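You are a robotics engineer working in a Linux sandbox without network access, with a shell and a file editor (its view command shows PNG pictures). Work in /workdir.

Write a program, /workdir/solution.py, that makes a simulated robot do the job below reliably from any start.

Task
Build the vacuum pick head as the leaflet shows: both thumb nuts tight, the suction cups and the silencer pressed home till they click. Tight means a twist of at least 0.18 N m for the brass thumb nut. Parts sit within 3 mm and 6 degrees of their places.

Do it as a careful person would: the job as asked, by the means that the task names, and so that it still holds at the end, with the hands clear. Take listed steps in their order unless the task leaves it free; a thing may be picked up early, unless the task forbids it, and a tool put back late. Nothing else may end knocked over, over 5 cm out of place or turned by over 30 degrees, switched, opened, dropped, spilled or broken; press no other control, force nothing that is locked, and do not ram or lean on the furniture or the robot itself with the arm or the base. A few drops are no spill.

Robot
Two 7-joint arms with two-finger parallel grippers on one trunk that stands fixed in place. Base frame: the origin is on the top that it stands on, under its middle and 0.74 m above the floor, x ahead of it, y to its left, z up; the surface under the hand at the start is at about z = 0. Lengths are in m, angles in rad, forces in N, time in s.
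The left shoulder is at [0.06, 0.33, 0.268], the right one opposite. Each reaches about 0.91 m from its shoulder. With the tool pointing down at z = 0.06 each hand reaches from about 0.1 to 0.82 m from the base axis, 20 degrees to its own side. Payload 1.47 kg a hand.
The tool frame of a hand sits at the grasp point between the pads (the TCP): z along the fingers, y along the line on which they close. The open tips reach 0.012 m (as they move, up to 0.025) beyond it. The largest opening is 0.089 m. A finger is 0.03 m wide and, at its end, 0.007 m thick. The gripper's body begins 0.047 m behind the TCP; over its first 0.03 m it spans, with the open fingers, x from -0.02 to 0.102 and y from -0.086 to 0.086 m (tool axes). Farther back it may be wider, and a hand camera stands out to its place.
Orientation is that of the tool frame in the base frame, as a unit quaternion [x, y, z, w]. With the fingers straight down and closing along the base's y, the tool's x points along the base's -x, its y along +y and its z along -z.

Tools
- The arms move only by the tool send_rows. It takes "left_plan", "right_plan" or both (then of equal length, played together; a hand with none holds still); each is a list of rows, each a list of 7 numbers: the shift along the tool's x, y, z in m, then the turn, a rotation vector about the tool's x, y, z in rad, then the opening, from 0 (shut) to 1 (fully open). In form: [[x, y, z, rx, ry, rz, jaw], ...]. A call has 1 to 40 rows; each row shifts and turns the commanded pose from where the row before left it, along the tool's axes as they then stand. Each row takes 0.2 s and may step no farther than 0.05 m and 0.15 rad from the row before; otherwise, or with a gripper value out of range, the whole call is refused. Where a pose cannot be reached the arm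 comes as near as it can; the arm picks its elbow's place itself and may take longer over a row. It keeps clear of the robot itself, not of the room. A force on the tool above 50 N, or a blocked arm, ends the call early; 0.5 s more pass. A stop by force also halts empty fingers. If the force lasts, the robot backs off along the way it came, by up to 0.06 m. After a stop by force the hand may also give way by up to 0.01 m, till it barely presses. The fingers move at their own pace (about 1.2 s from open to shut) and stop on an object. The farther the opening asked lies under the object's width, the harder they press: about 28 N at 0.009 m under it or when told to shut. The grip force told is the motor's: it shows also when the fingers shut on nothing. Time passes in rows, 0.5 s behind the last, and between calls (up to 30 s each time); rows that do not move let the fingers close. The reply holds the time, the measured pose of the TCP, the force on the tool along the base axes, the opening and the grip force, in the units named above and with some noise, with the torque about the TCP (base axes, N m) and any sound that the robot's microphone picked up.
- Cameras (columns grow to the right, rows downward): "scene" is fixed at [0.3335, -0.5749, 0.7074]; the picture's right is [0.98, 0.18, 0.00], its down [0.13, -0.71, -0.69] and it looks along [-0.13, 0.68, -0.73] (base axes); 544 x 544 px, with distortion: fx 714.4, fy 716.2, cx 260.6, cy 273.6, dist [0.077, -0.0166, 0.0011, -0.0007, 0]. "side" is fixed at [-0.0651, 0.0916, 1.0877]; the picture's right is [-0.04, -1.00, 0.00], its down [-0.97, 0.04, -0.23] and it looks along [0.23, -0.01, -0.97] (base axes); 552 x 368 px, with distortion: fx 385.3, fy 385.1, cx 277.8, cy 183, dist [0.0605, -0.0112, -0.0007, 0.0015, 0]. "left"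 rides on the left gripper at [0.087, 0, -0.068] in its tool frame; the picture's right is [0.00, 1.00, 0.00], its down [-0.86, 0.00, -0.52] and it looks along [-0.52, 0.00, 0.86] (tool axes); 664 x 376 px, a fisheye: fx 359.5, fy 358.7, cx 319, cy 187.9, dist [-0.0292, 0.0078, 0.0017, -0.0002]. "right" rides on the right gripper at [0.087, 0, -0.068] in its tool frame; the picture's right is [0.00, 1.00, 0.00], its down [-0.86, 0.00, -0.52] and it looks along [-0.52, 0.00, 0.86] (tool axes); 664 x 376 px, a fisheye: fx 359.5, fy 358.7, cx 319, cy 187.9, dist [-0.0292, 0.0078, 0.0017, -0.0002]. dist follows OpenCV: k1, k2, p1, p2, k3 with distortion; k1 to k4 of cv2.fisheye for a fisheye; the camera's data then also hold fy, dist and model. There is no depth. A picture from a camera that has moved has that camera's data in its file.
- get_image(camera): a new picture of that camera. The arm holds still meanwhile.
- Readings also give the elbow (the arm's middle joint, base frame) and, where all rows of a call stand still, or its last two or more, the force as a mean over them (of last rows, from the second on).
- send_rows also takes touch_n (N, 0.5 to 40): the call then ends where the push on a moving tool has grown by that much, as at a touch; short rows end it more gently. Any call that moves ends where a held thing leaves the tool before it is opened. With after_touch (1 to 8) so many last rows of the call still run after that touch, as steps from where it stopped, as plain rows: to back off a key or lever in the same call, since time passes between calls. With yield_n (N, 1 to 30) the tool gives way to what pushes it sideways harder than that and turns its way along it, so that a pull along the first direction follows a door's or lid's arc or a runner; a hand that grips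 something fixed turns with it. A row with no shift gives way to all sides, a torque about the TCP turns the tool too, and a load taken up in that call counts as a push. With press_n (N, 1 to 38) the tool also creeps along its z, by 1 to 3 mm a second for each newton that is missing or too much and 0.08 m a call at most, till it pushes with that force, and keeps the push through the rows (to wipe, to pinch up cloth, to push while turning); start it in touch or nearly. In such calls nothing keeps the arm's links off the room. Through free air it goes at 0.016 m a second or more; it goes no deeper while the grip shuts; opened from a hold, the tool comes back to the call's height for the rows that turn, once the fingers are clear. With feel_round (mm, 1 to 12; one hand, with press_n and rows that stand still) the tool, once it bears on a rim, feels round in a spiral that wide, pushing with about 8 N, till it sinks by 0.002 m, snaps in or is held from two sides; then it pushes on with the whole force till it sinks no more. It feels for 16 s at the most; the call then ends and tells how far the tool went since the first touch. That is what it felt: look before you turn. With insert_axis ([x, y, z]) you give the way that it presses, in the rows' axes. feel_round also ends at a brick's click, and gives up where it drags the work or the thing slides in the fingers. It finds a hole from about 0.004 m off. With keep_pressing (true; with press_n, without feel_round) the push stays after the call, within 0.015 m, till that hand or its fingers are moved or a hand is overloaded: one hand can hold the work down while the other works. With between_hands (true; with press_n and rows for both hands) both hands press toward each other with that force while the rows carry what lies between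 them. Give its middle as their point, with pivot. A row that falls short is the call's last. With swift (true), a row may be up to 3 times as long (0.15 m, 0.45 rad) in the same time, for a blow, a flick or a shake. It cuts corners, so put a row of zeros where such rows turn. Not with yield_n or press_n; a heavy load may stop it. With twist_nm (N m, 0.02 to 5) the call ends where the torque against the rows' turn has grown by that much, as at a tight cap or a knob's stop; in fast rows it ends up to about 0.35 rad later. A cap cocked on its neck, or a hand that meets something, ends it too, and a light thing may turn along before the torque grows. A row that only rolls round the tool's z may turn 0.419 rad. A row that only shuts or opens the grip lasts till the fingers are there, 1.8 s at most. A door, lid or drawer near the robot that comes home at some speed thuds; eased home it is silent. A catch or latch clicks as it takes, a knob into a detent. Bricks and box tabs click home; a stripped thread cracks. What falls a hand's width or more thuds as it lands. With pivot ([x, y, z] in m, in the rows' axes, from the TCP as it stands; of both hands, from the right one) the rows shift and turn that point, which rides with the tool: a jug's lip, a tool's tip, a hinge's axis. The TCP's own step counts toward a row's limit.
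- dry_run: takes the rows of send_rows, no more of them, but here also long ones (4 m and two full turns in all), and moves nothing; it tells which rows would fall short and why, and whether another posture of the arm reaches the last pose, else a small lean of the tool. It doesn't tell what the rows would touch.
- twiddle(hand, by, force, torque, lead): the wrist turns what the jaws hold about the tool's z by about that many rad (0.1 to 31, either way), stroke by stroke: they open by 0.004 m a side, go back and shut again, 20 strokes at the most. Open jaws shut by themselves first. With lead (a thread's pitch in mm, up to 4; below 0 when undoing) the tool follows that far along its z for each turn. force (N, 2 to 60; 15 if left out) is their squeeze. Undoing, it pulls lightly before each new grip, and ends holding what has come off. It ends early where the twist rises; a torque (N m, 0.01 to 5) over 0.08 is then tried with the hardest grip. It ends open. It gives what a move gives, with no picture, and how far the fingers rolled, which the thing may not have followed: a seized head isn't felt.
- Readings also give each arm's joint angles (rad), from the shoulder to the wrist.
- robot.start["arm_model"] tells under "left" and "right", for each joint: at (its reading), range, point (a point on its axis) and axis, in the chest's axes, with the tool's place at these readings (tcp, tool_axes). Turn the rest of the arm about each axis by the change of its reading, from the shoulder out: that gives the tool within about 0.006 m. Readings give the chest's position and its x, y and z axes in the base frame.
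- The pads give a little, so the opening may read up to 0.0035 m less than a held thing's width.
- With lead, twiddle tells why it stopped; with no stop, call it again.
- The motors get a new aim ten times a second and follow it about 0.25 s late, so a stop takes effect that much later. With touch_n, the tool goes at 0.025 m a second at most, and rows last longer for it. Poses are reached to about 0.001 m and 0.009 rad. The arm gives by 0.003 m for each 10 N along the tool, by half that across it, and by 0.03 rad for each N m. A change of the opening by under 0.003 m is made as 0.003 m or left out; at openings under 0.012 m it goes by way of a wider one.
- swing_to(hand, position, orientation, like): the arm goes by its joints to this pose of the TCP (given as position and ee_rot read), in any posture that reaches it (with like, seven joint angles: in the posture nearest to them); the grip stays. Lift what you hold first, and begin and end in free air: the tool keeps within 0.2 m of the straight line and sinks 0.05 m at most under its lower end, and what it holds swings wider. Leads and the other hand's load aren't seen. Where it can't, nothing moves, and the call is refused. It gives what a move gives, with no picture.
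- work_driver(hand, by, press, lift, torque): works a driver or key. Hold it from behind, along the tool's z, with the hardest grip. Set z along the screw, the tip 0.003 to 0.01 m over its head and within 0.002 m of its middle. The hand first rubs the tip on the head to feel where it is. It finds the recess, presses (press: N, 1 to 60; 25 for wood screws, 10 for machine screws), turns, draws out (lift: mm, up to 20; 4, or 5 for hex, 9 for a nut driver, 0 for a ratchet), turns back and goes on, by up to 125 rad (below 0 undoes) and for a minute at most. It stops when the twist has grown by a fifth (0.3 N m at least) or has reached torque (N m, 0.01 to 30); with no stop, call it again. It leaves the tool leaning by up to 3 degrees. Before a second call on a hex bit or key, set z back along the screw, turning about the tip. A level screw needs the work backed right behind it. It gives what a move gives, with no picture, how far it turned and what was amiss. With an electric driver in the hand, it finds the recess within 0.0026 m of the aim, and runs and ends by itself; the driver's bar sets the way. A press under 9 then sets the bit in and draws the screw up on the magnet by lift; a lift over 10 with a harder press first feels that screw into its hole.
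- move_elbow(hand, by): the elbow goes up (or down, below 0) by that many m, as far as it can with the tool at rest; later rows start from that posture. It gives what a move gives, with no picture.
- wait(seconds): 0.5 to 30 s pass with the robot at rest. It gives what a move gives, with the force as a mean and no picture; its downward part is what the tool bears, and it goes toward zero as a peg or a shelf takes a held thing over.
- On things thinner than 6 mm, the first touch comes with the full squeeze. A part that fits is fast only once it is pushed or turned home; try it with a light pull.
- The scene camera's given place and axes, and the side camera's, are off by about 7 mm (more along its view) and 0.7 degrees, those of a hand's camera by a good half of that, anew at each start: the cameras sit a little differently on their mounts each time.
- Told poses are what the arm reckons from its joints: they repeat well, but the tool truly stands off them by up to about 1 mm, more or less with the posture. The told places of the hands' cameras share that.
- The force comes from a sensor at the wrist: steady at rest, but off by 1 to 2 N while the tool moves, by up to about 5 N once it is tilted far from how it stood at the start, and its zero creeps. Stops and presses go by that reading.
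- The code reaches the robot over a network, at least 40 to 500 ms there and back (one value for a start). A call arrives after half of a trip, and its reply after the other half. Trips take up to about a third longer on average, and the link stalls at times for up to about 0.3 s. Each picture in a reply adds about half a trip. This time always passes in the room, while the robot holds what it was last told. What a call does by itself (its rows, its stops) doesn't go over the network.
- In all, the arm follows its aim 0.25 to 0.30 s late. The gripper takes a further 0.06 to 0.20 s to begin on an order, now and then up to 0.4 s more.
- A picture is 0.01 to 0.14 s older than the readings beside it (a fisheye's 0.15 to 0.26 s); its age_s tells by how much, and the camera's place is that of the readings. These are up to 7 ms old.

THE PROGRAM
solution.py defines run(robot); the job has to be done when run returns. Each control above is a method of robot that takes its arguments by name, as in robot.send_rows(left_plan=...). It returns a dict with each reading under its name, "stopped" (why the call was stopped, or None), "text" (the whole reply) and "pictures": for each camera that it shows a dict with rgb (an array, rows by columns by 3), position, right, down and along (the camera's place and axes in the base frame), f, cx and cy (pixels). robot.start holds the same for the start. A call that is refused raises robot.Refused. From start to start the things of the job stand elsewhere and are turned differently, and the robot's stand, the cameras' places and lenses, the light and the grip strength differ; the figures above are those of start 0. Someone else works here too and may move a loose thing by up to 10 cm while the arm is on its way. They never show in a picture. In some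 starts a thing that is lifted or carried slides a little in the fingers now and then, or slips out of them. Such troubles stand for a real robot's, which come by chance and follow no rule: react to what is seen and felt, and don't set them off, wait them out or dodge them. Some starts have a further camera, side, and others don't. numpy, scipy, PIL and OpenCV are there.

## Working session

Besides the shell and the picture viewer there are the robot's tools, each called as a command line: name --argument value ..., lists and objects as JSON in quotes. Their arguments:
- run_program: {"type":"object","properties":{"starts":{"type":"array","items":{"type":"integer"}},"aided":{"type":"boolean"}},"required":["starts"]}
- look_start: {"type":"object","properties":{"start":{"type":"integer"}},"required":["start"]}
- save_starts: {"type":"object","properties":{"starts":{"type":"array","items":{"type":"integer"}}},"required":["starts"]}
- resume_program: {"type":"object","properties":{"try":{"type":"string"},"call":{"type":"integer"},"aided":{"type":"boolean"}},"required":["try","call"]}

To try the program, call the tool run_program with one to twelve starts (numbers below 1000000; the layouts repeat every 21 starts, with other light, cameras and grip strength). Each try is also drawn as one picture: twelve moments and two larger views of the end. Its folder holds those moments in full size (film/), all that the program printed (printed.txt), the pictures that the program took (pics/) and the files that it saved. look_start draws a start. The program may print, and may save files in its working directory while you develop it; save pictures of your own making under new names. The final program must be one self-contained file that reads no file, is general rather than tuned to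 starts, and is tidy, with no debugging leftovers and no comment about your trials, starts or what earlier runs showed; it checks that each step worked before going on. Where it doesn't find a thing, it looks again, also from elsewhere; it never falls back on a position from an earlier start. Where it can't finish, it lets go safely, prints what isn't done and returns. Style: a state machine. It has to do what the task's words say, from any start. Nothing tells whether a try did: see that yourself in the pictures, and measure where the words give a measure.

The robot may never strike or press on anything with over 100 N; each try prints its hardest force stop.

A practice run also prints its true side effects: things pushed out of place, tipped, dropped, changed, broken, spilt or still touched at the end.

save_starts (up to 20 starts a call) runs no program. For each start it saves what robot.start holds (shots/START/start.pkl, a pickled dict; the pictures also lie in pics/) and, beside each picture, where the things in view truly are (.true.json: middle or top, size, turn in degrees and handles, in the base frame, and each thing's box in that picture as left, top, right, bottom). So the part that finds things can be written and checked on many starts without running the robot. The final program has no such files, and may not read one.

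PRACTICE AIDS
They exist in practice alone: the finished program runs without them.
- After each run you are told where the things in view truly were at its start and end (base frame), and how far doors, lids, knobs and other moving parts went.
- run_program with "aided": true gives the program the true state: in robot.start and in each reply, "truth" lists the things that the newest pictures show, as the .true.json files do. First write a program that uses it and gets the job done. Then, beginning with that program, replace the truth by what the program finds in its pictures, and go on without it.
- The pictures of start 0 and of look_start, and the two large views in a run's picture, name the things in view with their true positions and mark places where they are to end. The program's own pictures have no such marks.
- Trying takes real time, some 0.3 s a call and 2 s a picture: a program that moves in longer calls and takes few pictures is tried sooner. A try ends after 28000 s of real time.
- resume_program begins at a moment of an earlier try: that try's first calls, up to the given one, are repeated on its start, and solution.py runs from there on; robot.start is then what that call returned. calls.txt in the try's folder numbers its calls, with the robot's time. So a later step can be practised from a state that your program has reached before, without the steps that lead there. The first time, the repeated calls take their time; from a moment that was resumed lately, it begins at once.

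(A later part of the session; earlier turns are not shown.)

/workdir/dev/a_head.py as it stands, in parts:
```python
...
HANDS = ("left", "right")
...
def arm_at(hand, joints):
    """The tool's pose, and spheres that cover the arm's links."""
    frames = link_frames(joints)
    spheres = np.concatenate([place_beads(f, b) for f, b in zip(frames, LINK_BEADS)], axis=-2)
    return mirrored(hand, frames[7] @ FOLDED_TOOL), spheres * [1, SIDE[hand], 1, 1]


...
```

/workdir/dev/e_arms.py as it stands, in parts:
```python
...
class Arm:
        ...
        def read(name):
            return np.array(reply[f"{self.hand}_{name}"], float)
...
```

```bash
cd /workdir; cat dev/a_head.py dev/b_things.py
```

```text
"""Builds the vacuum pick head: filter, gasket, cup plate, thumb nuts, suction cups and silencer, in that order.

The hand cameras find each thing by fitting its known shape to the edges in their pictures (World). The Planner
chooses the next errand: a part, a hand, a grasp and a target. The state machine (Job) carries it out and checks
each step by sight, touch or sound; after a step that did not work it looks again and plans anew.
"""
import copy
import enum
import functools
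import heapq
import itertools
from dataclasses import dataclass, field, replace

import cv2
import numpy as np
from scipy import ndimage
from scipy.spatial import ConvexHull, cKDTree
from scipy.spatial.transform import Rotation

HANDS = ("left", "right")
SIDE = {"left": -1.0, "right": 1.0}
OTHER = {"left": "right", "right": "left"}
UP = np.array([0.0, 0.0, 1.0])
rad = np.radians


class Trouble(Exception):
    """A step did not work; the state machine looks again and tries anew."""


# ---------------------------------------------------------------- geometry

def unit(v):
    return v / np.maximum(np.linalg.norm(v, axis=-1, keepdims=True), 1e-12)


def dot(a, b):
    return np.sum(a * b, axis=-1)


def wrap(angle):
    return (angle + np.pi) % (2 * np.pi) - np.pi


def pose(shift=(0, 0, 0), turn=(0, 0, 0)):
    """4 x 4 pose (or a stack of them) from a shift and a rotation vector."""
    shift, turn = np.broadcast_arrays(np.asarray(shift, float), np.asarray(turn, float))
    out = np.zeros(shift.shape[:-1] + (4, 4))
    turns = Rotation.from_rotvec(turn.reshape(-1, 3).copy()).as_matrix()
    out[..., :3, :3] = turns.reshape(shift.shape[:-1] + (3, 3))
    out[..., :3, 3] = shift
    out[..., 3, 3] = 1
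    return out


def about(axis, angle):
    """Pose (or a stack) that turns about the x, y or z axis: 0, 1 or 2."""
    return pose(turn=np.asarray(angle, float)[..., None] * np.eye(3)[axis])


def inverse(frame):
    return np.linalg.inv(frame)


def carry(frame, points):
    """Points given in a frame (or a stack of frames), in its parent frame."""
    points = np.asarray(points, float)
    if points.ndim == 1:
        return frame[..., :3, :3] @ points + frame[..., :3, 3]
    return points @ np.swapaxes(frame[..., :3, :3], -1, -2) + frame[..., None, :3, 3]


def shifted(frame, by):
    out = np.array(frame)
    out[..., :3, 3] += by
    return out


def distance(one, other):
    return np.linalg.norm(one[:3, 3] - other[:3, 3])


def turn_of(frame):
    return Rotation.from_matrix(frame[..., :3, :3]).as_rotvec()


def yaw_of(frame):
    return np.arctan2(frame[..., 1, 0], frame[..., 0, 0])


def lean_of(frame):
    """Angle between a tool's z and straight down."""
    return np.arccos(np.clip(-frame[..., 2, 2], -1, 1))


def flat(x, y, yaw=0.0, z=0.0):
    return pose((x, y, z), (0, 0, yaw))


POINTING_DOWN = about(0, np.pi)


def tool_at(point, yaw, lean=0.0):
    """Tool pose with its x toward yaw; a positive lean tips its z that way too."""
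    return shifted(about(2, yaw) @ POINTING_DOWN @ about(1, lean), point)


# -------------------------------------------------------------------- arms
# The left arm mirrors the right one. Links are given for the folded right arm.

SHOULDER = np.array([0.06, -0.33, 0.268])
JOINT_POINTS = np.array([[0, 0, 0], [0, 0, 0], [0, 0, .293], [.0525, 0, .293],
                         [.13, 0, -.0495], [.13, 0, -.0495], [.206, 0, -.1465]])
JOINT_AXES = np.array([[0, 0, 1], [0, 1, 0], [0, 0, 1], [0, 1, 0],
                       [0, 0, -1], [0, 1, 0], [0, 0, -1]], float)
JOINT_ZERO = np.array([0, 0, 0, np.pi, 0, 0, 0])
FOLDED_TOOL = pose((.206, 0, -.2965)) @ POINTING_DOWN
WRIST_BACK, WRIST_OUT = 0.247, 0.076
UPPER_ARM, FOREARM = np.hypot(.0525, .293), np.hypot(.0775, .3425)
UPPER_BEND, FORE_BEND = np.arctan2(.0525, .293), np.arctan2(.0775, .3425)
LINKS = [(0, (0, 0, -.25), (0, 0, -.1), .048), (1, (0, 0, -.1), (0, 0, 0), .048),
         (1, (0, 0, 0), (0, .07, 0), .048), (2, (0, .08, 0), (0, .08, .118), .046),
         (2, (0, .08, .118), (0, 0, .118), .046), (2, (0, 0, .118), (0, 0, .2), .044),
         (3, (0, 0, .2), (.0525, 0, .293), .044), (4, (.0525, -.07, .293), (.13, -.07, .213), .042),
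         (4, (.13, -.07, .213), (.13, 0, .15), .042), (5, (.13, 0, .15), (.13, .05, -.0495), .042),
         (6, (.13, 0, -.0495), (.206, 0, -.0495), .042), (6, (.206, 0, -.0495), (.206, 0, -.14), .041)]


def beads(start, end, radius, gap=0.03):
    """A capsule as a row of spheres (x, y, z, radius)."""
    count = int(np.ceil(np.linalg.norm(np.subtract(end, start)) / gap)) + 1
    return np.c_[np.linspace(start, end, count), np.full(count, radius)]


LINK_BEADS = [np.vstack([beads(a, b, r) for n, a, b, r in LINKS if n == link]) for link in range(7)]
BEAD_LINK = np.concatenate([np.full(len(b), n) for n, b in enumerate(LINK_BEADS)])


def base_of(hand):
    return SHOULDER[:2] * [1, SIDE[hand]]


def mirrored(hand, tool):
    flip = np.array([1, SIDE[hand], 1, 1])
    return tool * flip * flip[:, None]


def link_frames(joints):
    """Poses of the right arm's links at these joint angles (one set or a stack)."""
    joints = np.asarray(joints, float) - JOINT_ZERO
    frames = [np.broadcast_to(pose(SHOULDER), joints.shape[:-1] + (4, 4))]
    for n, point in enumerate(JOINT_POINTS):
        frames.append(frames[-1] @ pose(point, joints[..., n, None] * JOINT_AXES[n]) @ pose(-point))
    return frames


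def arm_at(hand, joints):
    """The tool's pose, and spheres that cover the arm's links."""
    frames = link_frames(joints)
    spheres = np.concatenate([place_beads(f, b) for f, b in zip(frames, LINK_BEADS)], axis=-2)
    return mirrored(hand, frames[7] @ FOLDED_TOOL), spheres * [1, SIDE[hand], 1, 1]


def place_beads(frame, spheres):
    centres = carry(frame, spheres[:, :3])
    return np.concatenate([centres, np.broadcast_to(spheres[:, 3:], centres.shape[:-1] + (1,))], -1)


def posture(hand, tool):
    """Elbow-up joint angles for tool poses, and how far (rad) they stay from the joints' ends."""
    tool = mirrored(hand, tool)
    along = tool[..., :3, 2]
    head = tool[..., :3, 3] - WRIST_BACK * along - SHOULDER
    forearm = unit(head * [1, 1, 0]) - 0.5 * UP
    outward = np.zeros_like(head)
    for _ in range(14):
        aim = unit(forearm - dot(forearm, along)[..., None] * along)
        outward = unit(0.4 * outward + 0.6 * aim)
        wrist = head - WRIST_OUT * outward
        heading = unit(wrist * [1, 1, 0])
        reach = np.linalg.norm(wrist, axis=-1)
        at_shoulder = np.arccos(np.clip(
            (UPPER_ARM ** 2 + reach ** 2 - FOREARM ** 2) / (2 * UPPER_ARM * reach), -1, 1))
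        at_elbow = np.arccos(np.clip(
            (UPPER_ARM ** 2 + FOREARM ** 2 - reach ** 2) / (2 * UPPER_ARM * FOREARM), -1, 1))
        q2 = np.arccos(wrist[..., 2] / reach) - at_shoulder - UPPER_BEND
        q4 = np.pi - at_elbow + UPPER_BEND + FORE_BEND
        forearm = np.sin(q2 + q4)[..., None] * heading + np.cos(q2 + q4)[..., None] * UP
    across, hinge = np.cross(UP, heading), np.cross(outward, along)
    q1 = np.arctan2(heading[..., 1], heading[..., 0])
    q5 = np.arctan2(dot(np.cross(across, hinge), forearm), dot(across, hinge))
    q6 = np.arccos(np.clip(dot(forearm, along), -1, 1))
    q7 = np.arctan2(dot(np.cross(outward, tool[..., :3, 0]), along), dot(outward, tool[..., :3, 0]))
    room = np.min([2.6 - abs(q1), q2 + 1.9, 3.14 - q4, q4 - 0.75, 2.2 - abs(q5), q6 - 0.2,
                   3.0 - q6, 2.95 - abs(q7), 0.4 - 4 * np.linalg.norm(aim - outward, axis=-1)], axis=0)
    return np.stack([q1, q2, 0 * q1, q4, q5, q6, q7], -1), room


def around_base(hand, radius, heading, height, lean=0.0):
    """Tool pose at a heading from the arm's base (positive: inward), the camera on its far side."""
    point = SHOULDER * [1, 1, 0] + [radius * np.cos(heading), radius * np.sin(heading), height]
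    return mirrored(hand, tool_at(point, heading, lean))


# -------------------------------------------------------------------- hand

WIDEST, HALF_FINGER = 0.0888, 0.015
BODY_BEADS = np.vstack([
    beads((0, -.016, -.095), (0, .016, -.095), .038), beads((0, -.008, -.13), (0, .008, -.13), .04),
    beads((0, -.035, -.07), (0, .035, -.07), .02), beads((.035, 0, -.13), (.08, 0, -.08), .012, .015),
    [[.088, 0, -.07, .023], [-.044, 0, -.11, .023]]])
POST_BEADS = np.vstack([[[0, 0, .01, .047], [0, 0, .04, .045]],
                        beads((-.08, 0, .1), (.045, 0, .1), .024, .015),
                        beads((-.02, 0, .1), (-.15, 0, .7), .022, .025)])


def tip(opening):
    """How far the finger tips stand beyond the TCP."""
    return np.sqrt(0.055 ** 2 - (opening / 2 - 0.009) ** 2) - 0.0309


def finger_beads(opening):
    """Spheres that cover both fingers, in the tool's frame."""
    finger = [(x, .0035, -back, .0035) for x in np.linspace(-.0115, .0115, 5) for back in (.0035, .009, .015)]
    finger += [(x, .006, -back, .006) for x in (-.009, 0, .009) for back in (.024, .033, .042)]
    finger += [(-.005, .013, -.05, .012), (.005, .013, -.05, .012), (0, .022, -.067, .02)]
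    finger = np.array(finger) + [0, opening / 2, tip(opening), 0]
    return np.vstack([finger, finger * [1, -1, 1, 1]])


def base_beads(hand):
    """Spheres that cover the flange and the plugs at an arm's foot."""
    turns = np.linspace(0, 2 * np.pi, 24, endpoint=False)
    flange = np.c_[.053 * np.cos(turns), .053 * np.sin(turns), 0 * turns + .004, 0 * turns + .011]
    return np.vstack([flange, beads((-.05, 0, .03), (-.085, 0, .03), .025, .02)]) + [*base_of(hand), 0, 0]


# ------------------------------------------------------------------ things
# A thing's frame lies in the middle of its underside, with x along its length.

STUDS, MIDDLE, PORT = (-0.1215, 0.0725), -0.0245, 0.1215
BARBS = (-0.05, -0.025, 0.0, 0.025, 0.05)


def block(x, y, half_x, half_y, low, high, corner=0.0):
    """A box with round corners: its pose, and its half sizes with the corners' radius."""
    return pose((x, y, (low + high) / 2)), (half_x, half_y, (high - low) / 2, corner)


def pillar(x, radius, low, high):
    return block(x, 0, radius, radius, low, high, radius)


def circle(x, radius, z, count=24):
    turns = (np.arange(count) + 0.5) * 2 * np.pi / count
    return np.c_[x + radius * np.sin(turns), radius * np.cos(turns), np.full(count, z)]


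def lathe(x, profile):
    """Points on a turned shape, from pairs of height and radius."""
    return np.vstack([circle(x, radius, z) for z, radius in profile])


@dataclass
class Rim:
    """Edges across which a colour's channel falls; where a side shows, they lie lower by sink."""
    colour: str
    points: np.ndarray
    along: np.ndarray
    outward: np.ndarray
    sink: float = 0.0
    side: float = 0.0  # 1 if it shows only from above, -1 if only from below


def border(colour, frame, half_x, half_y, hole=False, sink=0.0):
    """The rim of a rectangle that lies in a frame's xy plane."""
    rows = []
    for axis, length, offset in ((0, half_x, half_y), (1, half_y, half_x)):
        along, outward = np.eye(3)[axis], np.eye(3)[1 - axis]
        steps = np.linspace(-1, 1, int(np.clip(length / 0.004, 5, 26))) * (length - 0.002)
        rows += [(step * along + side * offset * outward, along, side * outward)
                 for side in (1, -1) for step in steps]
    points, along, outward = np.swapaxes(rows, 0, 1) @ frame[:3, :3].T
    return Rim(colour, points + frame[:3, 3], along, -outward if hole else outward, sink)


def bore(colour, x, radius, z, side=1):
    outward = circle(0, 1.0, 0.0, 12)
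    return Rim(colour, outward * radius + [x, 0, z], np.cross(UP, outward), -outward, side=side)


def patches(colour, *boxes):
    """Rectangles (x, y, half sizes) of one colour with bare table round them, as seen from above."""
    return [(paint, x, y, half_x + grow, half_y + grow)
            for paint, grow in (("table", 0.013), (None, 0.004), (colour, -0.001))
            for x, y, half_x, half_y in boxes]


@dataclass(eq=False)
class Kind:
    name: str
    colour: str
    solids: list
    rims: list = ()     # edges to match in pictures
    knobs: list = ()    # colours and point clouds whose outlines are matched
    face: list = ()     # coloured rectangles to search for; round parts have none
    waist: float = 0.0  # height on which the pads are centred
    levels: list = ()   # heights to which the finger tips may come down, the best first

    def __post_init__(self):
        self.round = not self.face
        for frame, size in self.solids[:1]:
            self.half_length, self.width, self.top = size[0], 2 * size[1], frame[2, 3] + size[2]


def lifted(z, x=0.0):
    return pose((x, 0, z))


MANIFOLD = Kind(
    "manifold", "dark",
    [block(0, 0, .137, .024, 0, .024)] + [pillar(x, .004, .024, .048) for x in STUDS],
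    rims=[border("dark", lifted(.024), .1372, .024, sink=.024), bore("blue", PORT, .0035, .024)],
    knobs=[("blue", circle(PORT, .0075, .024))],
    face=patches("dark", (0, 0, .137, .024)) + [("blue", PORT, 0, .005, .005)], waist=.016, levels=[.006])
BARE_POCKET = Kind("pocket", "dark", [], rims=[border("pale", lifted(.024, MIDDLE), .062, .012, hole=True)])
BARE_STUDS = Kind("studs", "pale", [],
                  knobs=[("pale", lathe(x, [(.036, .0038), (.047, .0038), (.048, .003)])) for x in STUDS])
FILTER = Kind(
    "filter", "pale", [block(0, 0, .061, .011, 0, .013)],
    rims=[border("pale", lifted(.0125), .0607, .0107)],
    face=patches("pale", (0, 0, .061, .011)), waist=.011, levels=[.004])
GASKET = Kind(
    "gasket", "red", [block(0, 0, .113, .024, 0, .004)],
    rims=[border("pale", lifted(.004), .113, .024), border("pale", lifted(.004), .064, .0131, hole=True),
          bore("pale", -.097, .0045, .004), bore("pale", .097, .0045, .004)],
    face=patches("red", (0, 0, .113, .024)) + [(None, 0, 0, .066, .015)], waist=.002, levels=[-.007, -.001])
PLATE = Kind(
    "cup plate", "pale", [block(0, 0, .113, .024, 0, .008)] + [pillar(x, .005, .008, .02) for x in BARBS],
    rims=[border("pale", lifted(.008), .113, .024),
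          bore("pale", -.097, .0045, .008), bore("pale", .097, .0045, .008)],
    knobs=[("gold", np.vstack([circle(0, .006, z, 6)[:, [1, 0, 2]] + [x, 0, 0] for z in (.008, .012)]
                              + [circle(x, .0023, .02, 12)])) for x in BARBS],
    face=patches("pale", (0, 0, .113, .024)) + [("gold", x, 0, .004, .004) for x in BARBS],
    waist=.005, levels=[-.003, .001])
NUT = Kind(
    "thumb nut", "gold", [pillar(0, .014, 0, .016)],
    rims=[bore("pale", 0, .004, .016), bore("pale", 0, .004, 0, side=-1)],
    knobs=[("gold", lathe(0, [(.005, .0138), (.016, .0138)]))], waist=.012, levels=[.003, .008])
CUP = Kind(
    "suction cup", "blue", [pillar(0, .0075, 0, .025)],
    knobs=[("blue", lathe(0, [(0, .0067), (.0137, .0075), (.025, .0075)]))],
    waist=.019, levels=[.006, .012, .017])
SILENCER = Kind(
    "silencer", "gold", [pillar(0, .0076, .008, .039), pillar(0, .004, 0, .008)],
    knobs=[("gold", lathe(0, [(.0125, .0074), (.038, .0074), (.039, .0064)]))],
    waist=.03, levels=[.017, .026])
BOARD = Kind(
    "peg board", "pale", [block(0, 0, .135, .025, 0, .016), block(0, 0, .11, .002, .016, .021)],
    rims=[border("pale", lifted(.016), .135, .025)], face=patches("pale", (0, 0, .135, .025)))
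REST = Kind(
    "plate rest", "pale",
    [block(x, 0, .005, .08, 0, .014) for x in (-.078, .078)] + [block(0, 0, .073, .007, 0, .006)],
    rims=[border("pale", lifted(.014, x), .005, .08) for x in (-.078, .078)]
    + [border("pale", lifted(.006), .073, .007)],
    face=patches("pale", (-.078, 0, .005, .08), (.078, 0, .005, .08), (0, 0, .073, .007)))
SHEET = pose((0, -.018, .133), (rad(59.5), 0, 0))
EASEL = Kind(
    "leaflet", "pale", [block(0, 0, .21, .0965, 0, .004), (SHEET @ lifted(-.05), (.21, .154, .05, 0))],
    rims=[border("pale", SHEET, .21, .153)],
    face=[("table", 0, -.1, .235, .025), (None, 0, 0, .214, .1), ("pale", 0, -.07, .21, .025)])
WALL = Kind("wall", "pale", [block(0, 0, .01, 1.5, 0, .38)])
COLUMN = Kind("arm's base", "pale", [pillar(0, .077, .037, .095), pillar(0, .066, .095, .17)])
POST = Kind("post", "dark", [pillar(0, .05, 0, .05), block(-.003, 0, .077, .03, .082, .109, .008)])
FLAT_KINDS = (EASEL, GASKET, MANIFOLD, PLATE, BOARD, REST, FILTER)
PARTS = (MANIFOLD, FILTER, GASKET, PLATE, NUT, CUP, SILENCER)


@dataclass(eq=False)
class Seat:
    """A part's place along the manifold, and the heights of its underside on the way there."""
    name: str
    kind: Kind
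    x: float
    entry: float  # where it meets the manifold if it is off centre
    sunk: float   # how deep the hand brings it before it is let go, pressed or turned
    home: float

    @property
    def place(self):
        return lifted(self.home, self.x)

    def is_home(self, place):
        """Whether a flat part that has this place on the manifold lies all the way down, at both ends."""
        return abs(place[2, 3] - self.home) + abs(place[2, 0]) * 0.86 * self.kind.half_length < 0.0048


SEATS = ([Seat("filter in its pocket", FILTER, MIDDLE, .024, .0205, .0145),
          Seat("gasket over the studs", GASKET, MIDDLE, .048, .032, .024),
          Seat("cup plate over the studs", PLATE, MIDDLE, .048, .032, .028)]
         + [Seat(f"thumb nut {n + 1} tight", NUT, x, .048, .0434, .036) for n, x in enumerate(STUDS)]
         + [Seat(f"suction cup {n + 1} clicked home", CUP, MIDDLE + x, .048, .0402, .0402)
            for n, x in enumerate(BARBS)]
         + [Seat("silencer clicked home", SILENCER, PORT, .024, .017, .016)])


@dataclass(eq=False)
class Thing:
    kind: Kind
    frame: np.ndarray
    seen_from: float = 1.0                       # distance of the best look at it
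    fresh: bool = False                          # whether the newest picture placed it
    fitted: dict = field(default_factory=dict)   # seats that are taken, with each part's place

    def members(self):
        """Its own kind and those of the parts on it, each with its place in the thing's frame."""
        return [(self.kind, np.eye(4))] + [(seat.kind, place) for seat, place in self.fitted.items()]

    def features(self):
        """The members whose edges show in pictures."""
        kinds = {seat.kind for seat in self.fitted}
        bare = [kind for kind, cover in ((BARE_POCKET, FILTER), (BARE_STUDS, GASKET))
                if self.kind is MANIFOLD and cover not in kinds]
        own, *parts = self.members()
        return ([own] + [(kind, np.eye(4)) for kind in bare]
                + [(kind, place) for kind, place in parts if PLATE not in kinds or kind not in (FILTER, GASKET)])

    def placed(self):
        return [(kind, self.frame @ place) for kind, place in self.members()]

    @property
    def middle(self):
        return carry(self.frame, (0, 0, self.kind.top / 2))

    def beads(self):
        """Spheres along its solids' edges, in its own frame."""
        out = []
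        for kind, place in self.members():
            for frame, (half_x, half_y, half_z, corner) in kind.solids:
                radius = min(half_y, half_z)
                counts = np.ceil((np.array([half_x, half_y, half_z]) - radius) / max(radius, 0.006)) + 1
                spans = [np.linspace(radius - half, half - radius, int(min(count, 12)))
                         for half, count in zip((half_x, half_y, half_z), counts)]
                points = np.array(list(itertools.product(*spans)))
                points = points[np.hypot(*points[:, :2].T) <= (corner or 1)]
                out.append(np.c_[carry(place @ frame, points), np.full(len(points), radius)])
        return np.vstack(out)


def resting(kind, quarters):
    """A part's frame over the point below its middle, tipped by so many quarter turns."""
    tipped = about(1, quarters * np.pi / 2)
    return lifted(np.abs(tipped[2, :3]) @ (kind.width, 0, kind.top) / 2) @ tipped @ lifted(-kind.top / 2)


def attitude(thing):
    """Whether it stands (0), lies (1) or stands on its head (2)."""
    return int(round(np.arccos(np.clip(thing.frame[2, 2], -1, 1)) / (np.pi / 2)))


def aslant(thing, by=rad(8)):
    """Whether a flat thing leans on something with one of its long edges."""
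    return not thing.kind.round and abs(thing.frame[2, 1]) > np.sin(by)


def stance(thing):
    """The frame below its middle over which the fingers come down."""
    if aslant(thing):
        roll = np.arctan2(thing.frame[2, 1], thing.frame[2, 2])
        return shifted(thing.frame @ about(0, -roll), -thing.kind.width / 2 * abs(np.sin(roll)) * UP)
    return thing.frame @ inverse(resting(thing.kind, attitude(thing)))


class Solids:
    """The bodies of some things, for distances and lines of sight."""
    FACES = unit(np.array([[1, 0, 0], [0, 1, 0], [0, 0, 1], [1, 1, 0], [1, -1, 0]], float))

    def __init__(self, members):
        self.solids = [(inverse(frame @ place), np.array(size))
                       for kind, frame in members for place, size in kind.solids]

    @classmethod
    def of(cls, things):
        return cls([member for thing in things for member in thing.placed()])

    def __add__(self, other):
        both = Solids([])
        both.solids = self.solids + other.solids
        return both

    def distance(self, points, enough=0.08):
        """Distance of points from the nearest body, negative inside, and at most enough."""
        spread = points.reshape(-1, 3)
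        out = np.full(len(spread), enough)
        for into, size in self.solids:
            centre = -into[:3, :3].T @ into[:3, 3]
            span = np.abs(into[:3, :3].T) @ size[:3] + enough
            near = np.flatnonzero(np.abs(spread[:, 1] - centre[1]) < span[1])
            near = near[np.all(np.abs(spread[near] - centre) < span, axis=1)]
            x, y, z = (np.abs(carry(into, spread[near])) - size[:3] + size[3] * np.array([1, 1, 0])).T
            side = np.hypot(np.maximum(x, 0), np.maximum(y, 0)) + np.minimum(np.maximum(x, y), 0) - size[3]
            gap = np.hypot(np.maximum(side, 0), np.maximum(z, 0)) + np.minimum(np.maximum(side, z), 0)
            out[near] = np.minimum(out[near], gap)
        return out.reshape(points.shape[:-1])

    def depth(self, eye, rays):
        """How far rays from an eye run till they meet a body."""
        spread = rays.reshape(-1, 3)
        out = np.full(len(spread), np.inf)
        for into, size in self.solids:
            start = carry(into, eye)
            near = np.flatnonzero((spread @ (start @ into[:3, :3])) ** 2 > start @ start - size[:3] @ size[:3])
            if len(near):
                half = np.r_[size[:3], [(size[0] + size[1] - 2 * size[3]) / np.sqrt(2) + size[3]] * 2]
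                start, slope = self.FACES @ start, spread[near] @ (self.FACES @ into[:3, :3]).T + 1e-9
                one, other = (-half - start) / slope, (half - start) / slope
                enter, leave = np.minimum(one, other).max(-1), np.maximum(one, other).min(-1)
                out[near] = np.minimum(out[near], np.where((enter < leave) & (enter > 0), enter, np.inf))
        return out.reshape(rays.shape[:-1])
```

```bash
cd /workdir/tmp; ls ../tries 2>/dev/null | tail -5; ls .. ; cat t95.py; cat tr.py | head -50; python tr.py 037 189 0 60 | head -50
```

```text
build.sh
dev
dev_bak_0400
dev_bak_0500
dev_bak_0620
dev_bak_1300
pics
runs
shots
solution.py
start0
tmp
import glob,re,pickle,numpy as np
seen={}
for f in sorted(glob.glob('/workdir/runs/0*_start*/trace.txt')):
    L=open(f).read().split('\n')
    if len(L)<4 or 'SURVEY' not in L[0]: continue
    s=int(f.split('start')[1].split('/')[0]);qs=[];low=9
    for l in L[1:3]:
        m=re.findall(r'\[[^\]]*\]',l)
        if len(m)>3: qs.append((m[0],m[3]))
    for l in L[3:]:
        if 'CHOOSE' in l: break
        if 'swing_to' in l: low=min(low,float(re.findall(r'\[[^\]]*\]',l)[0].strip('[]').split()[2]))
    seen[s]=(qs,low)
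n=0
for s,(qs,low) in sorted(seen.items()):
    if low<.3 or any(abs(eval(q[1])[2])>1.2 for q in qs): print(s,s%21,low,qs);n+=1
print(n,len(seen),len(glob.glob('/workdir/shots/*')))
import sys,re,glob
# tr.py run start from to : compact trace
d=glob.glob(f'/workdir/runs/{int(sys.argv[1]):03d}_start{sys.argv[2]}')[0]
a,b=(float(sys.argv[3]),float(sys.argv[4])) if len(sys.argv)>4 else (0,1e9)
mode=sys.argv[5] if len(sys.argv)>5 else ''
for l in open(d+'/trace.txt'):
    try:t=float(l.split()[0])
    except: print(l.rstrip());continue
    if not a<=t<=b: continue
    l=re.sub(r' +',' ',l.strip())
    l=re.sub(r'stopped in row (\d+) \(\w+ hand\): the force on the tool changed.*?(\{|$)',r'TOUCH\1 \2',l)
    l=re.sub(r'stopped in row (\d+) \(\w+ hand\): the torque grew.*?(\{|$)',r'TWIST\1 \2',l)
    l=l.replace('send_rows','rows').replace('0.0','.0').replace(', ',',').replace("'",'')
    if 'j' not in mode: l=re.sub(r'\[[-\d.]+(,[-\d.]+){6}\]','',l)
    if 't' not in mode: l=re.sub(r'(\[[-\d.]+,[-\d.]+,[-\d.]+\]) \[[-\d.]+,[-\d.]+,([-\d.]+)\]',r'\1 \2',l)
    if 'e' in mode and not('errand' in l or 'TROUBLE' in l): continue
    if 's' in mode and ('swing' in l or re.match(r'[\d.]+ [A-Z_]+$',l)): continue
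    print(l)
.0 SURVEY
1.1 rows l 2 [0.5063 0.3690 0.3301] [.0,-0.3,-0.3] -.01 .0889 
2.3 rows r 3 [0.4573 -.0689 0.3299] [.0,0.1,0.1] .0 .0889 
5.5 swing_to r 0 [0.3467 -0.6496 0.3678] [0.2,-0.2,0.5] .01 .0889 
8.6 swing_to r 0 [-0.1845 -0.6207 0.4002] [0.1,0.4,0.1] .0 .0889 
10.7 swing_to l 0 [0.3910 0.1834 0.1797] [-0.9,0.6,.0] .07 .0889 
12.9 swing_to l 0 [0.2043 .0338 0.3303] [0.1,0.4,1.2] -.01 .0889 
14.7 rows l 1 [0.2046 .0330 0.3302] [0.5,0.2,0.4] -.01 .014 
15.8 picture 0
17.7 swing_to l 0 [0.3840 0.2677 0.3301] [0.4,-0.3,0.3] .0 .014 
18.9 rows l 1 [0.3840 0.2676 0.3300] [0.3,-0.5,0.4] .0 .0299 
2.0 picture 1
22.1 swing_to l 0 [0.3051 0.5510 0.3299] [0.6,-0.7,0.1] .03 .0299 
23.6 rows l 1 [0.3052 0.5509 0.3299] [0.7,-0.8,.0] .03 .0601 
24.6 picture 2
26.7 swing_to l 0 [.0304 0.6585 0.3297] [0.3,-0.5,-0.2] .01 .0601 
28.1 rows l 1 [.0314 0.6589 0.3297] [0.6,-0.5,.0] .01 .0889 
29.2 picture 3
32.9 swing_to l 0 [-0.1845 0.6209 0.3995] [0.3,-0.1,-0.1] .0 .0889 
34.4 swing_to r 0 [.0314 -0.6585 0.3300] [0.2,0.3,0.5] .0 .0889 
35.5 picture 4
37.4 swing_to r 0 [0.3058 -0.5505 0.3296] [0.1,0.3,0.2] .0 .0889 
38.9 rows r 1 [0.3050 -0.5510 0.3295] [0.2,0.4,0.1] -.02 .0601 
39.9 picture 5
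41.9 swing_to r 0 [0.3840 -0.2670 0.3297] [-0.2,0.2,0.3] -.01 .0601 
43.1 rows r 1 [0.3840 -0.2672 0.3296] [.0,0.2,0.4] -.01 .0299 
44.2 picture 6
46.1 swing_to r 0 [0.2041 -.0332 0.3298] [.0,0.3,0.1] .0 .0299 
47.4 rows r 1 [0.2045 -.0334 0.3297] [0.3,.0,0.2] .01 .014 
48.5 picture 7
48.5 CHOOSE
48.5 SEARCH
```

```bash
cd /workdir/tmp; cat lib.py; cat t80.py; cat t81.py; cat ../dev/z_log.py
```

```text
import pickle,sys,time,glob,os
sys.path.insert(0,'/workdir/tmp');from mont import mont
exec(''.join(open(f).read() for f in sorted(glob.glob('/workdir/dev/[a-f]_*.py'))))
def tool_read(d,h): return pose(d[h+'_position'],Rotation.from_quat(d[h+'_ee_rot']).as_rotvec())
def rbeads(d,h):
    o=OTHER[h];T,b=arm_at(o,d[o+'_joint angles']);own=arm_at(h,d[h+'_joint angles'])[1][BEAD_LINK<3]
    return np.vstack([POST_BEADS,base_beads('left'),base_beads('right'),b,own,place_beads(T,BODY_BEADS)])
def view_of(l,mounts=None,cols=None):
    h=l['cam'];d=l['read'];v=View(l['pic'],tool_read(d,h),d[h+'_opening'],rbeads(d,h),MOUNT if mounts is None else mounts[h],cols[h] if cols else table_colour([l['pic']]));v.hand=h;v.raw=l['pic']['rgb'];return v
def survey_log(s): return pickle.load(open(glob.glob(f'/workdir/runs/0[01][09]_start{s}/log.pkl')[0],'rb'))
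def colours_of(L): return {h:table_colour([l['pic'] for l in L if l['cam']==h]) for h in HANDS if any(l['cam']==h for l in L)}
PAL={'table':(0,90,0),'blue':(255,80,0),'gold':(0,220,255),'red':(0,0,255),'pale':(255,255,255),'dark':(120,0,120)}
def classes(v):
    im=np.full(v.raw.shape,60,np.uint8)
    for c in PAL: im[v.masks[c]>0]=PAL[c]
    im[np.isfinite(v.cover)]//=2
    return im
def draw(v,members,im=None,K=1,col=(255,0,255)):
    if im is None: im=cv2.resize(v.raw[...,::-1],None,fx=K,fy=K,interpolation=cv2.INTER_CUBIC)
    for kind,F in members:
        p,n,c=v.outline(kind,F);ok=v.shows(p,Solids([]))
        for u in v.project(p[ok]) if ok.any() else []: cv2.circle(im,tuple(np.round((u+.5)*K-.5).astype(int)),K//2,col,-1)
    return im
NAMES={'vacuum manifold':MANIFOLD,'sintered filter':FILTER,'hard gasket':GASKET,'cup plate':PLATE,'brass thumb nut':NUT,'suction cup':CUP,'plug-in silencer':SILENCER,'peg board':BOARD,'plate rest':REST,'pick head leaflet':EASEL}
def truth_of(L):
    T={}
    for l in L:
        for t in l['truth'] or []:
            if t['name'] in NAMES: T[(t['name'],tuple(np.round(t['centre'][:2],2)))]=t
    return list(T.values())
def compare(things,T,tol=.004):
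    out=[];left=list(things);errs=[]
    for t in T:
        k=NAMES[t['name']];c=np.array(t['centre'])
        mid=lambda x:carry(x.frame,(0,0,t['size'][2]/2 if not k.round else k.top/2))
        cand=[x for x in left if x.kind is k and np.linalg.norm(mid(x)-c)<.03]
        if not cand: out.append(f"MISS {k.name}{c.tolist()}");continue
        x=min(cand,key=lambda x:np.linalg.norm(mid(x)-c));left.remove(x);e=mid(x)-c;errs.append((k,e))
        per=360 if k in(MANIFOLD,EASEL) else 180
        dy=0 if k.round else (np.degrees(yaw_of(x.frame))-t['yaw']+per/2)%per-per/2
        dt=np.degrees(np.arccos(np.clip(x.frame[2,2],-1,1)))-t['tilt']
        if np.linalg.norm(e)>tol or abs(dy)>2 or abs(dt)>5: out.append(f"{k.name} e{(e*1e3).round().astype(int).tolist()} y{dy:.0f} t{dt:.0f}/{t['tilt']}")
    out+=[f"EXTRA {x.kind.name}{x.middle.round(3).tolist()}" for x in left]
    return out,errs
KINDS={k.name:k for k in NAMES.values()}
def load(run,s):
    L=pickle.load(open(f'/workdir/runs/{run:03d}_start{s}/log.pkl','rb'))
    return L
def dec(l):
    if 'rgb' not in l['pic']: l['pic']['rgb']=cv2.imdecode(l['pic']['png'],1)
    return l
def unpack(t): return Thing(KINDS[t['kind']],t['frame'].copy(),t['seen_from'],t['fresh'],{SEATS[i]:lifted(z,SEATS[i].x) if np.ndim(z)==0 else z for i,z in t['fitted'].items()})
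def world_of(sn):
    w=World.__new__(World);w.things=[unpack(t) for t in sn['things']];w.missing=[unpack(t) for t in sn['missing']];w.edges=sn['edges'];w.lost_at={};return w
def first_snap(L): return next(l['before'] for l in L if l['before'])
def view_at(L,i):
    sn=L[i]['before'] or first_snap(L);return view_of(dec(L[i]),sn['mounts'],sn['tints'])
def shown(L,i,which='after',K=1,crop=None):
    v=view_at(L,i);sn=L[i].get(which) or L[i]['before'] or first_snap(L);w=world_of(sn)
    im=draw(v,[m for t in w.things if not t.fresh for m in t.placed()],K=K,col=(255,0,255))
    im=draw(v,[m for t in w.things if t.fresh for m in t.placed()],im,K=K,col=(255,255,0))
    if sn['held']: im=draw(v,unpack(sn['held']).placed(),im,K=K,col=(0,255,255))
    if crop: im=im[crop[1]*K:crop[3]*K,crop[0]*K:crop[2]*K]
    im=np.ascontiguousarray(im);cv2.putText(im,str(i),(3,14),0,.5,(255,255,255),1);return im
def sheet(ims,cols=2,out='/workdir/tmp/m.png'):
    h=max(i.shape[0] for i in ims);w=max(i.shape[1] for i in ims);rows=-(-len(ims)//cols)
    o=np.zeros((rows*h,cols*w,3),np.uint8)
    for n,i in enumerate(ims): o[n//cols*h:n//cols*h+i.shape[0],n%cols*w:n%cols*w+i.shape[1]]=i
    cv2.imwrite(out,o)
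def brief(t): return f"{t.kind.name[:8]}{(t.middle*1e3).round().astype(int).tolist()}{'*' if t.fresh else ''}"+(f"a{attitude(t)}" if attitude(t) else '')
class FA: pass
def planner_at(L,i,which='after'):
    l=L[i];w=world_of(l[which]);a=FA();a.hand=l['cam'];a.joints=np.array(l['read'][a.hand+'_joint angles']);a.tool=tool_read(l['read'],a.hand)
    p=Planner(w,a);return p,w,a
def parts_gap(space,q,opening,load=NO_LOAD):
    tools,links=arm_at(space.hand,q);out={}
    o=OTHER[space.hand];ob=arm_beads(o,posture(o,parked(o))[0])
    mine={'fing':place_beads(tools,finger_beads(opening)),'body':place_beads(tools,BODY_BEADS),**{f'L{n}':links[:,BEAD_LINK==n] for n in range(2,7)}}
    if len(load): mine['load']=place_beads(tools,load)
    theirs={'post':POST_BEADS[None],'other':ob[None],**{f'own{n}':links[:,BEAD_LINK==n] for n in range(0,4)}}
    for a,A in mine.items():
        for b,B in theirs.items():
            if a[0]=='L' and b[:3]=='own' and int(a[1])-int(b[3])<3: continue
            d=np.linalg.norm(A[:,:,None,:3]-B[:,None,:,:3],axis=-1)-A[:,:,None,3]-B[:,None,:,3]
            d=d.min(axis=(1,2));out[a+'/'+b]=(round(1e3*d.min()),int(d.argmin()))
    return dict(sorted(out.items(),key=lambda x:x[1])[:4])
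from lib import *
L=load(int(sys.argv[1]),sys.argv[2]);views=[view_at(L,i) for i in range(8)]
w=World(views);print([brief(t) for t in w.things])
f=next(t for t in w.things+w.missing if t.kind is FILTER)
print([k.name for k in FLAT_KINDS])
others=Solids.of([t for t in w.things if not t.kind.round and FLAT_KINDS.index(t.kind)<FLAT_KINDS.index(FILTER)])
for fr in likely_places(f,views,others):
    r=fit_flat(f,fr,views,others,(12,8,4,3));print(fr[:3,3].round(3),r.frame[:3,3].round(3),round(r.quality,2),round(r.shown,2),round(r.count,1))
tr=next(t for t in truth_of(L[:8]) if t['name']=='sintered filter');fr=flat(*tr['centre'][:2],rad(tr['yaw']))
r=fit_flat(f,fr,views,others,(12,8,4,3));print('true',fr[:3,3].round(3),r.frame[:3,3].round(3),round(r.quality,2),round(r.shown,2),round(r.count,1))
sheet([draw(v,[(FILTER,fr)]) for v in views if v.shows(fr[None,:3,3]+[0,0,.013],Solids([])).all()])
# survey regression over all logged runs: t81.py part nparts [minrun]
from lib import *
dirs=sorted(d for d in glob.glob('/workdir/runs/0*_start*') if os.path.exists(d+'/log.pkl') and int(d.split('/')[-1][:3])>=int((sys.argv+[12])[3]))
seen=set();n=0
for d in dirs:
    run,s=d.split('/')[-1].split('_start')
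    if s in seen: continue
    seen.add(s)
    if len(seen)%int(sys.argv[2])!=int(sys.argv[1]): continue
    try:
        L=load(int(run),s);k=next(i for i,l in enumerate(L) if l['before'])
        if k<8: continue
        views=[view_at(L,i) for i in range(k-8,k)];T=truth_of(L[k-8:k])
    except Exception as x: continue
    w=World(views);n+=1
    o,_=compare([t for t in w.things if not t.kind.round],[t for t in T if not NAMES[t['name']].round],.012)
    o=[x for x in o if not x.startswith('EXTRA leaflet') and not x.startswith('leaflet')]
    if o: print(run,s,o,flush=True)
print(n,'surveys')


# ---- development logging (not part of the final program)
import pickle, time, traceback, base64
RESUME=''
def run(robot):
    log=[]; last={}; tr=open('trace.txt','w',buffering=1); cpu=[time.process_time()]
    def say(*a): print(f"{last.get('clock',0):7.1f}",*a,file=tr)
    def f3(v): return '['+' '.join(f'{x:.4f}' for x in v)+']'
    class R:
        Refused=robot.Refused; start=robot.start
        def __getattr__(s,n):
            def f(**k):
                r=getattr(robot,n)(**k)
                if 'left_position' in r: last.update({a:v for a,v in r.items() if a not in('pictures','truth','text')})
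                h=k.get('hand') or k.get('camera') or ('left' if 'left_plan' in k else 'right')
                if n=='get_image':
                    p=dict(r['pictures'][h]); p['png']=cv2.imencode('.png',p.pop('rgb'))[1]
                    log.append(dict(cam=h,pic=p,read=dict(last),truth=r.get('truth'),before=snap())); say('  picture',len(log)-1)
                elif n=='dry_run':
                    if 'every row is in reach' not in r['text']: say('  dry_run',r['text'][:300].replace('\n',' '))
                elif n!='wait':
                    o={a:b for a,b in k.items() if a in('touch_n','press_n','feel_round','twist_nm')}
                    ex={a:b for a,b in r.items() if not a.startswith(('left','right','chest','stop')) and a not in('text','truth','pictures','clock','head pan, tilt')}
                    say('  ',n,h[0],len(k.get(h+'_plan',[])),o or '',f3(r[h+'_position']),r[h+'_force'],r[h+'_wrist_torque'],r[h+'_opening'],np.round(r[h+'_joint angles'],1).tolist(),(r['stopped'] or '')[:110],ex or '')
                    if n=='swing_to' and np.abs(np.array(r[h+'_joint angles'])-k['like']).max()>.2: say('  POSTURE OFF',np.round(k['like'],1))
                return r
            return f
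    job=Job(R())
    def pack(t): return dict(kind=t.kind.name,frame=t.frame.copy(),seen_from=t.seen_from,fresh=t.fresh,fitted={SEATS.index(s):z.copy() for s,z in t.fitted.items()})
    def snap():
        w=job.world; e=job.errand
        if not w: return None
        return dict(things=[pack(t) for t in w.things],missing=[pack(t) for t in w.missing],edges=w.edges,held=pack(e.thing) if job.holding else None,hold=e.hold.copy() if job.holding else None,todo=len(job.todo),mounts={h:a.mount for h,a in job.arms.items()},tints={h:a.tint for h,a in job.arms.items()})
    look=job.look
    def look2():
        look(); log[-1]['after']=snap()
    job.look=look2
    for st in State:
        if st is State.END: continue
        def wrap_state(fn,name):
            def g():
                say(name); t=time.process_time()
                if name=='RELEASE' and job.errand.seat: say('  off',job.errand.seat.name,np.round(1e3*(inverse(job.errand.place)@job.arm.tool)[:3,3],1).tolist())
                try: nxt=fn()
                except Exception as x:
                    say('TROUBLE',name,x); print(f"[{last.get('clock',0):.0f} p{len(log)-1}]",end=' ')
                    if not isinstance(x,(Trouble,robot.Refused)):
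                        traceback.print_exc(file=tr); fr=traceback.extract_tb(x.__traceback__)[-1]; print('BUG',fr.name,fr.lineno,end=' '); job.troubles+=5
                    raise
                finally: cpu.append(time.process_time()-t)
                e=job.errand
                if name=='CHOOSE' and nxt in(State.APPROACH,State.GRASP,State.DRAG): say('  errand',e.hand,e.thing.kind.name,'att',attitude(e.thing),'->',e.seat.name if e.seat else 'aside' if e.hold is not None else 'DRAG',f'cost {e.cost:.1f} open {e.opening:.3f} lean {np.degrees(np.arcsin(e.pick[2,0])):.0f}',f3(e.pick[:3,3]),f3(e.target[:3,3]),f'cpu {cpu[-1]:.1f}')
                return nxt
            return g
        setattr(job,st.name.lower(),wrap_state(getattr(job,st.name.lower()),st.name))
    if RESUME:
        sn=pickle.loads(base64.b64decode(RESUME));K={k.name:k for k in (*FLAT_KINDS,*PARTS)}
        def unpack(t): return Thing(K[t['kind']],t['frame'].copy(),t['seen_from'],t['fresh'],{SEATS[i]:lifted(z,SEATS[i].x) if np.ndim(z)==0 else z for i,z in t['fitted'].items()})
        def survey():
            w=job.world=World.__new__(World);w.things=[unpack(t) for t in sn['things']];w.missing=[unpack(t) for t in sn['missing']];w.edges=sn['edges'];w.lost_at={}
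            job.todo=SEATS[len(SEATS)-sn['todo']:len(SEATS)-sn['todo']+sn['n']];job.arm=job.arms[sn['hand']];job.planner=Planner(w,job.arm)
            for h,a in job.arms.items(): a.mount,a.tint=sn['mounts'][h],sn['tints'][h]
            job.arm.send([np.zeros(6)]);job.arm.swing(job.arm.joints,job.arm.tool);job.look();exec(sn['code'],globals(),dict(job=job,say=say));return State.CHOOSE
        job.survey=survey
    try: job.run()
    except Exception: traceback.print_exc(limit=-4,file=tr); print(traceback.format_exc(limit=-3))
    print(f"clock {last.get('clock')} pictures {len(log)} cpu {sum(cpu[1:]):.0f}")
    pickle.dump(log,open('log.pkl','wb'))
```

```bash
cd /workdir/tmp; export OMP_NUM_THREADS=1; cat > t96.py <<'E'
from lib import *
import re
seen={}
for f in sorted(glob.glob('/workdir/runs/0*_start*/trace.txt')):
    L=open(f).read().split('\n')
    if len(L)<4 or 'SURVEY' not in L[0]: continue
    s=int(f.split('start')[1].split('/')[0]);qs={}
    for l in L[1:3]:
        m=re.findall(r'\[[^\]]*\]',l)
        if len(m)>3 and 'send_rows' in l: qs['left' if 'send_rows l' in l else 'right']=np.array(eval(m[3]))
    if len(qs)==2: seen[s]=qs
pickle.dump(seen,open('postures.pkl','wb'))
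for h in HANDS:
    Q=np.array([q[h] for q in seen.values()]);print(h,Q.min(0),Q.max(0))
    print(np.sort(np.abs(Q[:,1]*np.sin(Q[:,2]))).round(2)[-12:])
print(len(seen))
for s,q in seen.items():
    for h in HANDS:
        if abs(q[h][1]*np.sin(q[h][2]))>.3: print(s,h,q[h],arm_at(h,q[h])[0][:3,3].round(2))
E
python t96.py; ls ../shots | wc -l
```

```text
left [-1.5 -0.9 -2.   1.3 -0.6  1.4 -2.8] [1.4 1.  0.8 2.2 0.9 1.8 2.9]
[0.29 0.36 0.38 0.39 0.39 0.39 0.43 0.45 0.47 0.57 0.58 0.91]
right [-1.6 -0.9 -0.8  1.2 -0.5  1.4 -2.6] [1.4 0.5 0.7 2.4 0.3 1.7 2.7]
[0.23 0.23 0.26 0.26 0.26 0.26 0.27 0.34 0.36 0.36 0.43 0.58]
94
10 right [ 1.4 -0.5 -0.8  2.1 -0.4  1.5 -2.4] [ 0.41 -0.2   0.31]
8 left [-1.  -0.6  0.7  2.1  0.4  1.5  2.7] [0.42 0.34 0.34]
18 left [-0.9 -0.8  0.5  2.2  0.3  1.6  2.6] [0.35 0.37 0.37]
9 left [ 1.4 -0.5 -0.8  2.  -0.3  1.4 -2.5] [0.43 0.17 0.36]
105 left [ 1.4 -0.9 -0.7  2.2 -0.6  1.7 -2.3] [0.37 0.27 0.34]
109 left [ 1.2 -0.5 -0.9  2.  -0.4  1.5 -2.7] [0.45 0.32 0.33]
136 right [ 1.4 -0.6 -0.8  2.1 -0.4  1.5 -2.4] [ 0.41 -0.21  0.33]
144 left [-0.9 -0.6  0.7  2.1  0.3  1.5  2.8] [0.42 0.33 0.35]
151 left [ 1.2 -0.6 -0.8  2.1 -0.4  1.5 -2.7] [0.42 0.28 0.33]
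153 right [ 1.2 -0.9 -0.7  2.2 -0.5  1.7 -2.4] [ 0.36 -0.31  0.34]
156 left [ 1.4 -0.8 -0.8  2.2 -0.5  1.6 -2.4] [0.38 0.25 0.31]
161 right [-1.  -0.6  0.6  2.2  0.3  1.5  2.6] [ 0.38 -0.4   0.32]
168 left [ 1.1 -0.6 -0.9  2.  -0.4  1.5 -2.8] [0.45 0.36 0.35]
178 right [ 1.4 -0.5 -0.8  2.1 -0.4  1.5 -2.4] [ 0.41 -0.2   0.31]
189 left [ 1.2  1.  -2.   1.8  0.9  1.8  2.3] [0.51 0.37 0.32]
193 left [ 1.3 -0.7 -0.7  2.1 -0.4  1.6 -2.4] [0.38 0.24 0.36]
40
../dev/e3.py:27:    x.call('move_elbow',hand=h,by=.2)
```

```bash
cd /workdir; cat > solution.py <<'E'
import numpy as np
def run(robot):
    for h in ("left","right"):
        print(h,robot.start[h+"_joint angles"],robot.start[h+"_position"],robot.start[h+"_elbow"])
        try:
            r=robot.move_elbow(hand=h,by=0.3)
            print(h,r[h+"_joint angles"],r[h+"_position"],r[h+"_elbow"],r["stopped"],r["clock"],r["text"][:200].replace("\n"," "))
        except robot.Refused as x: print("refused",x)
E
```

```text
(no output)
```

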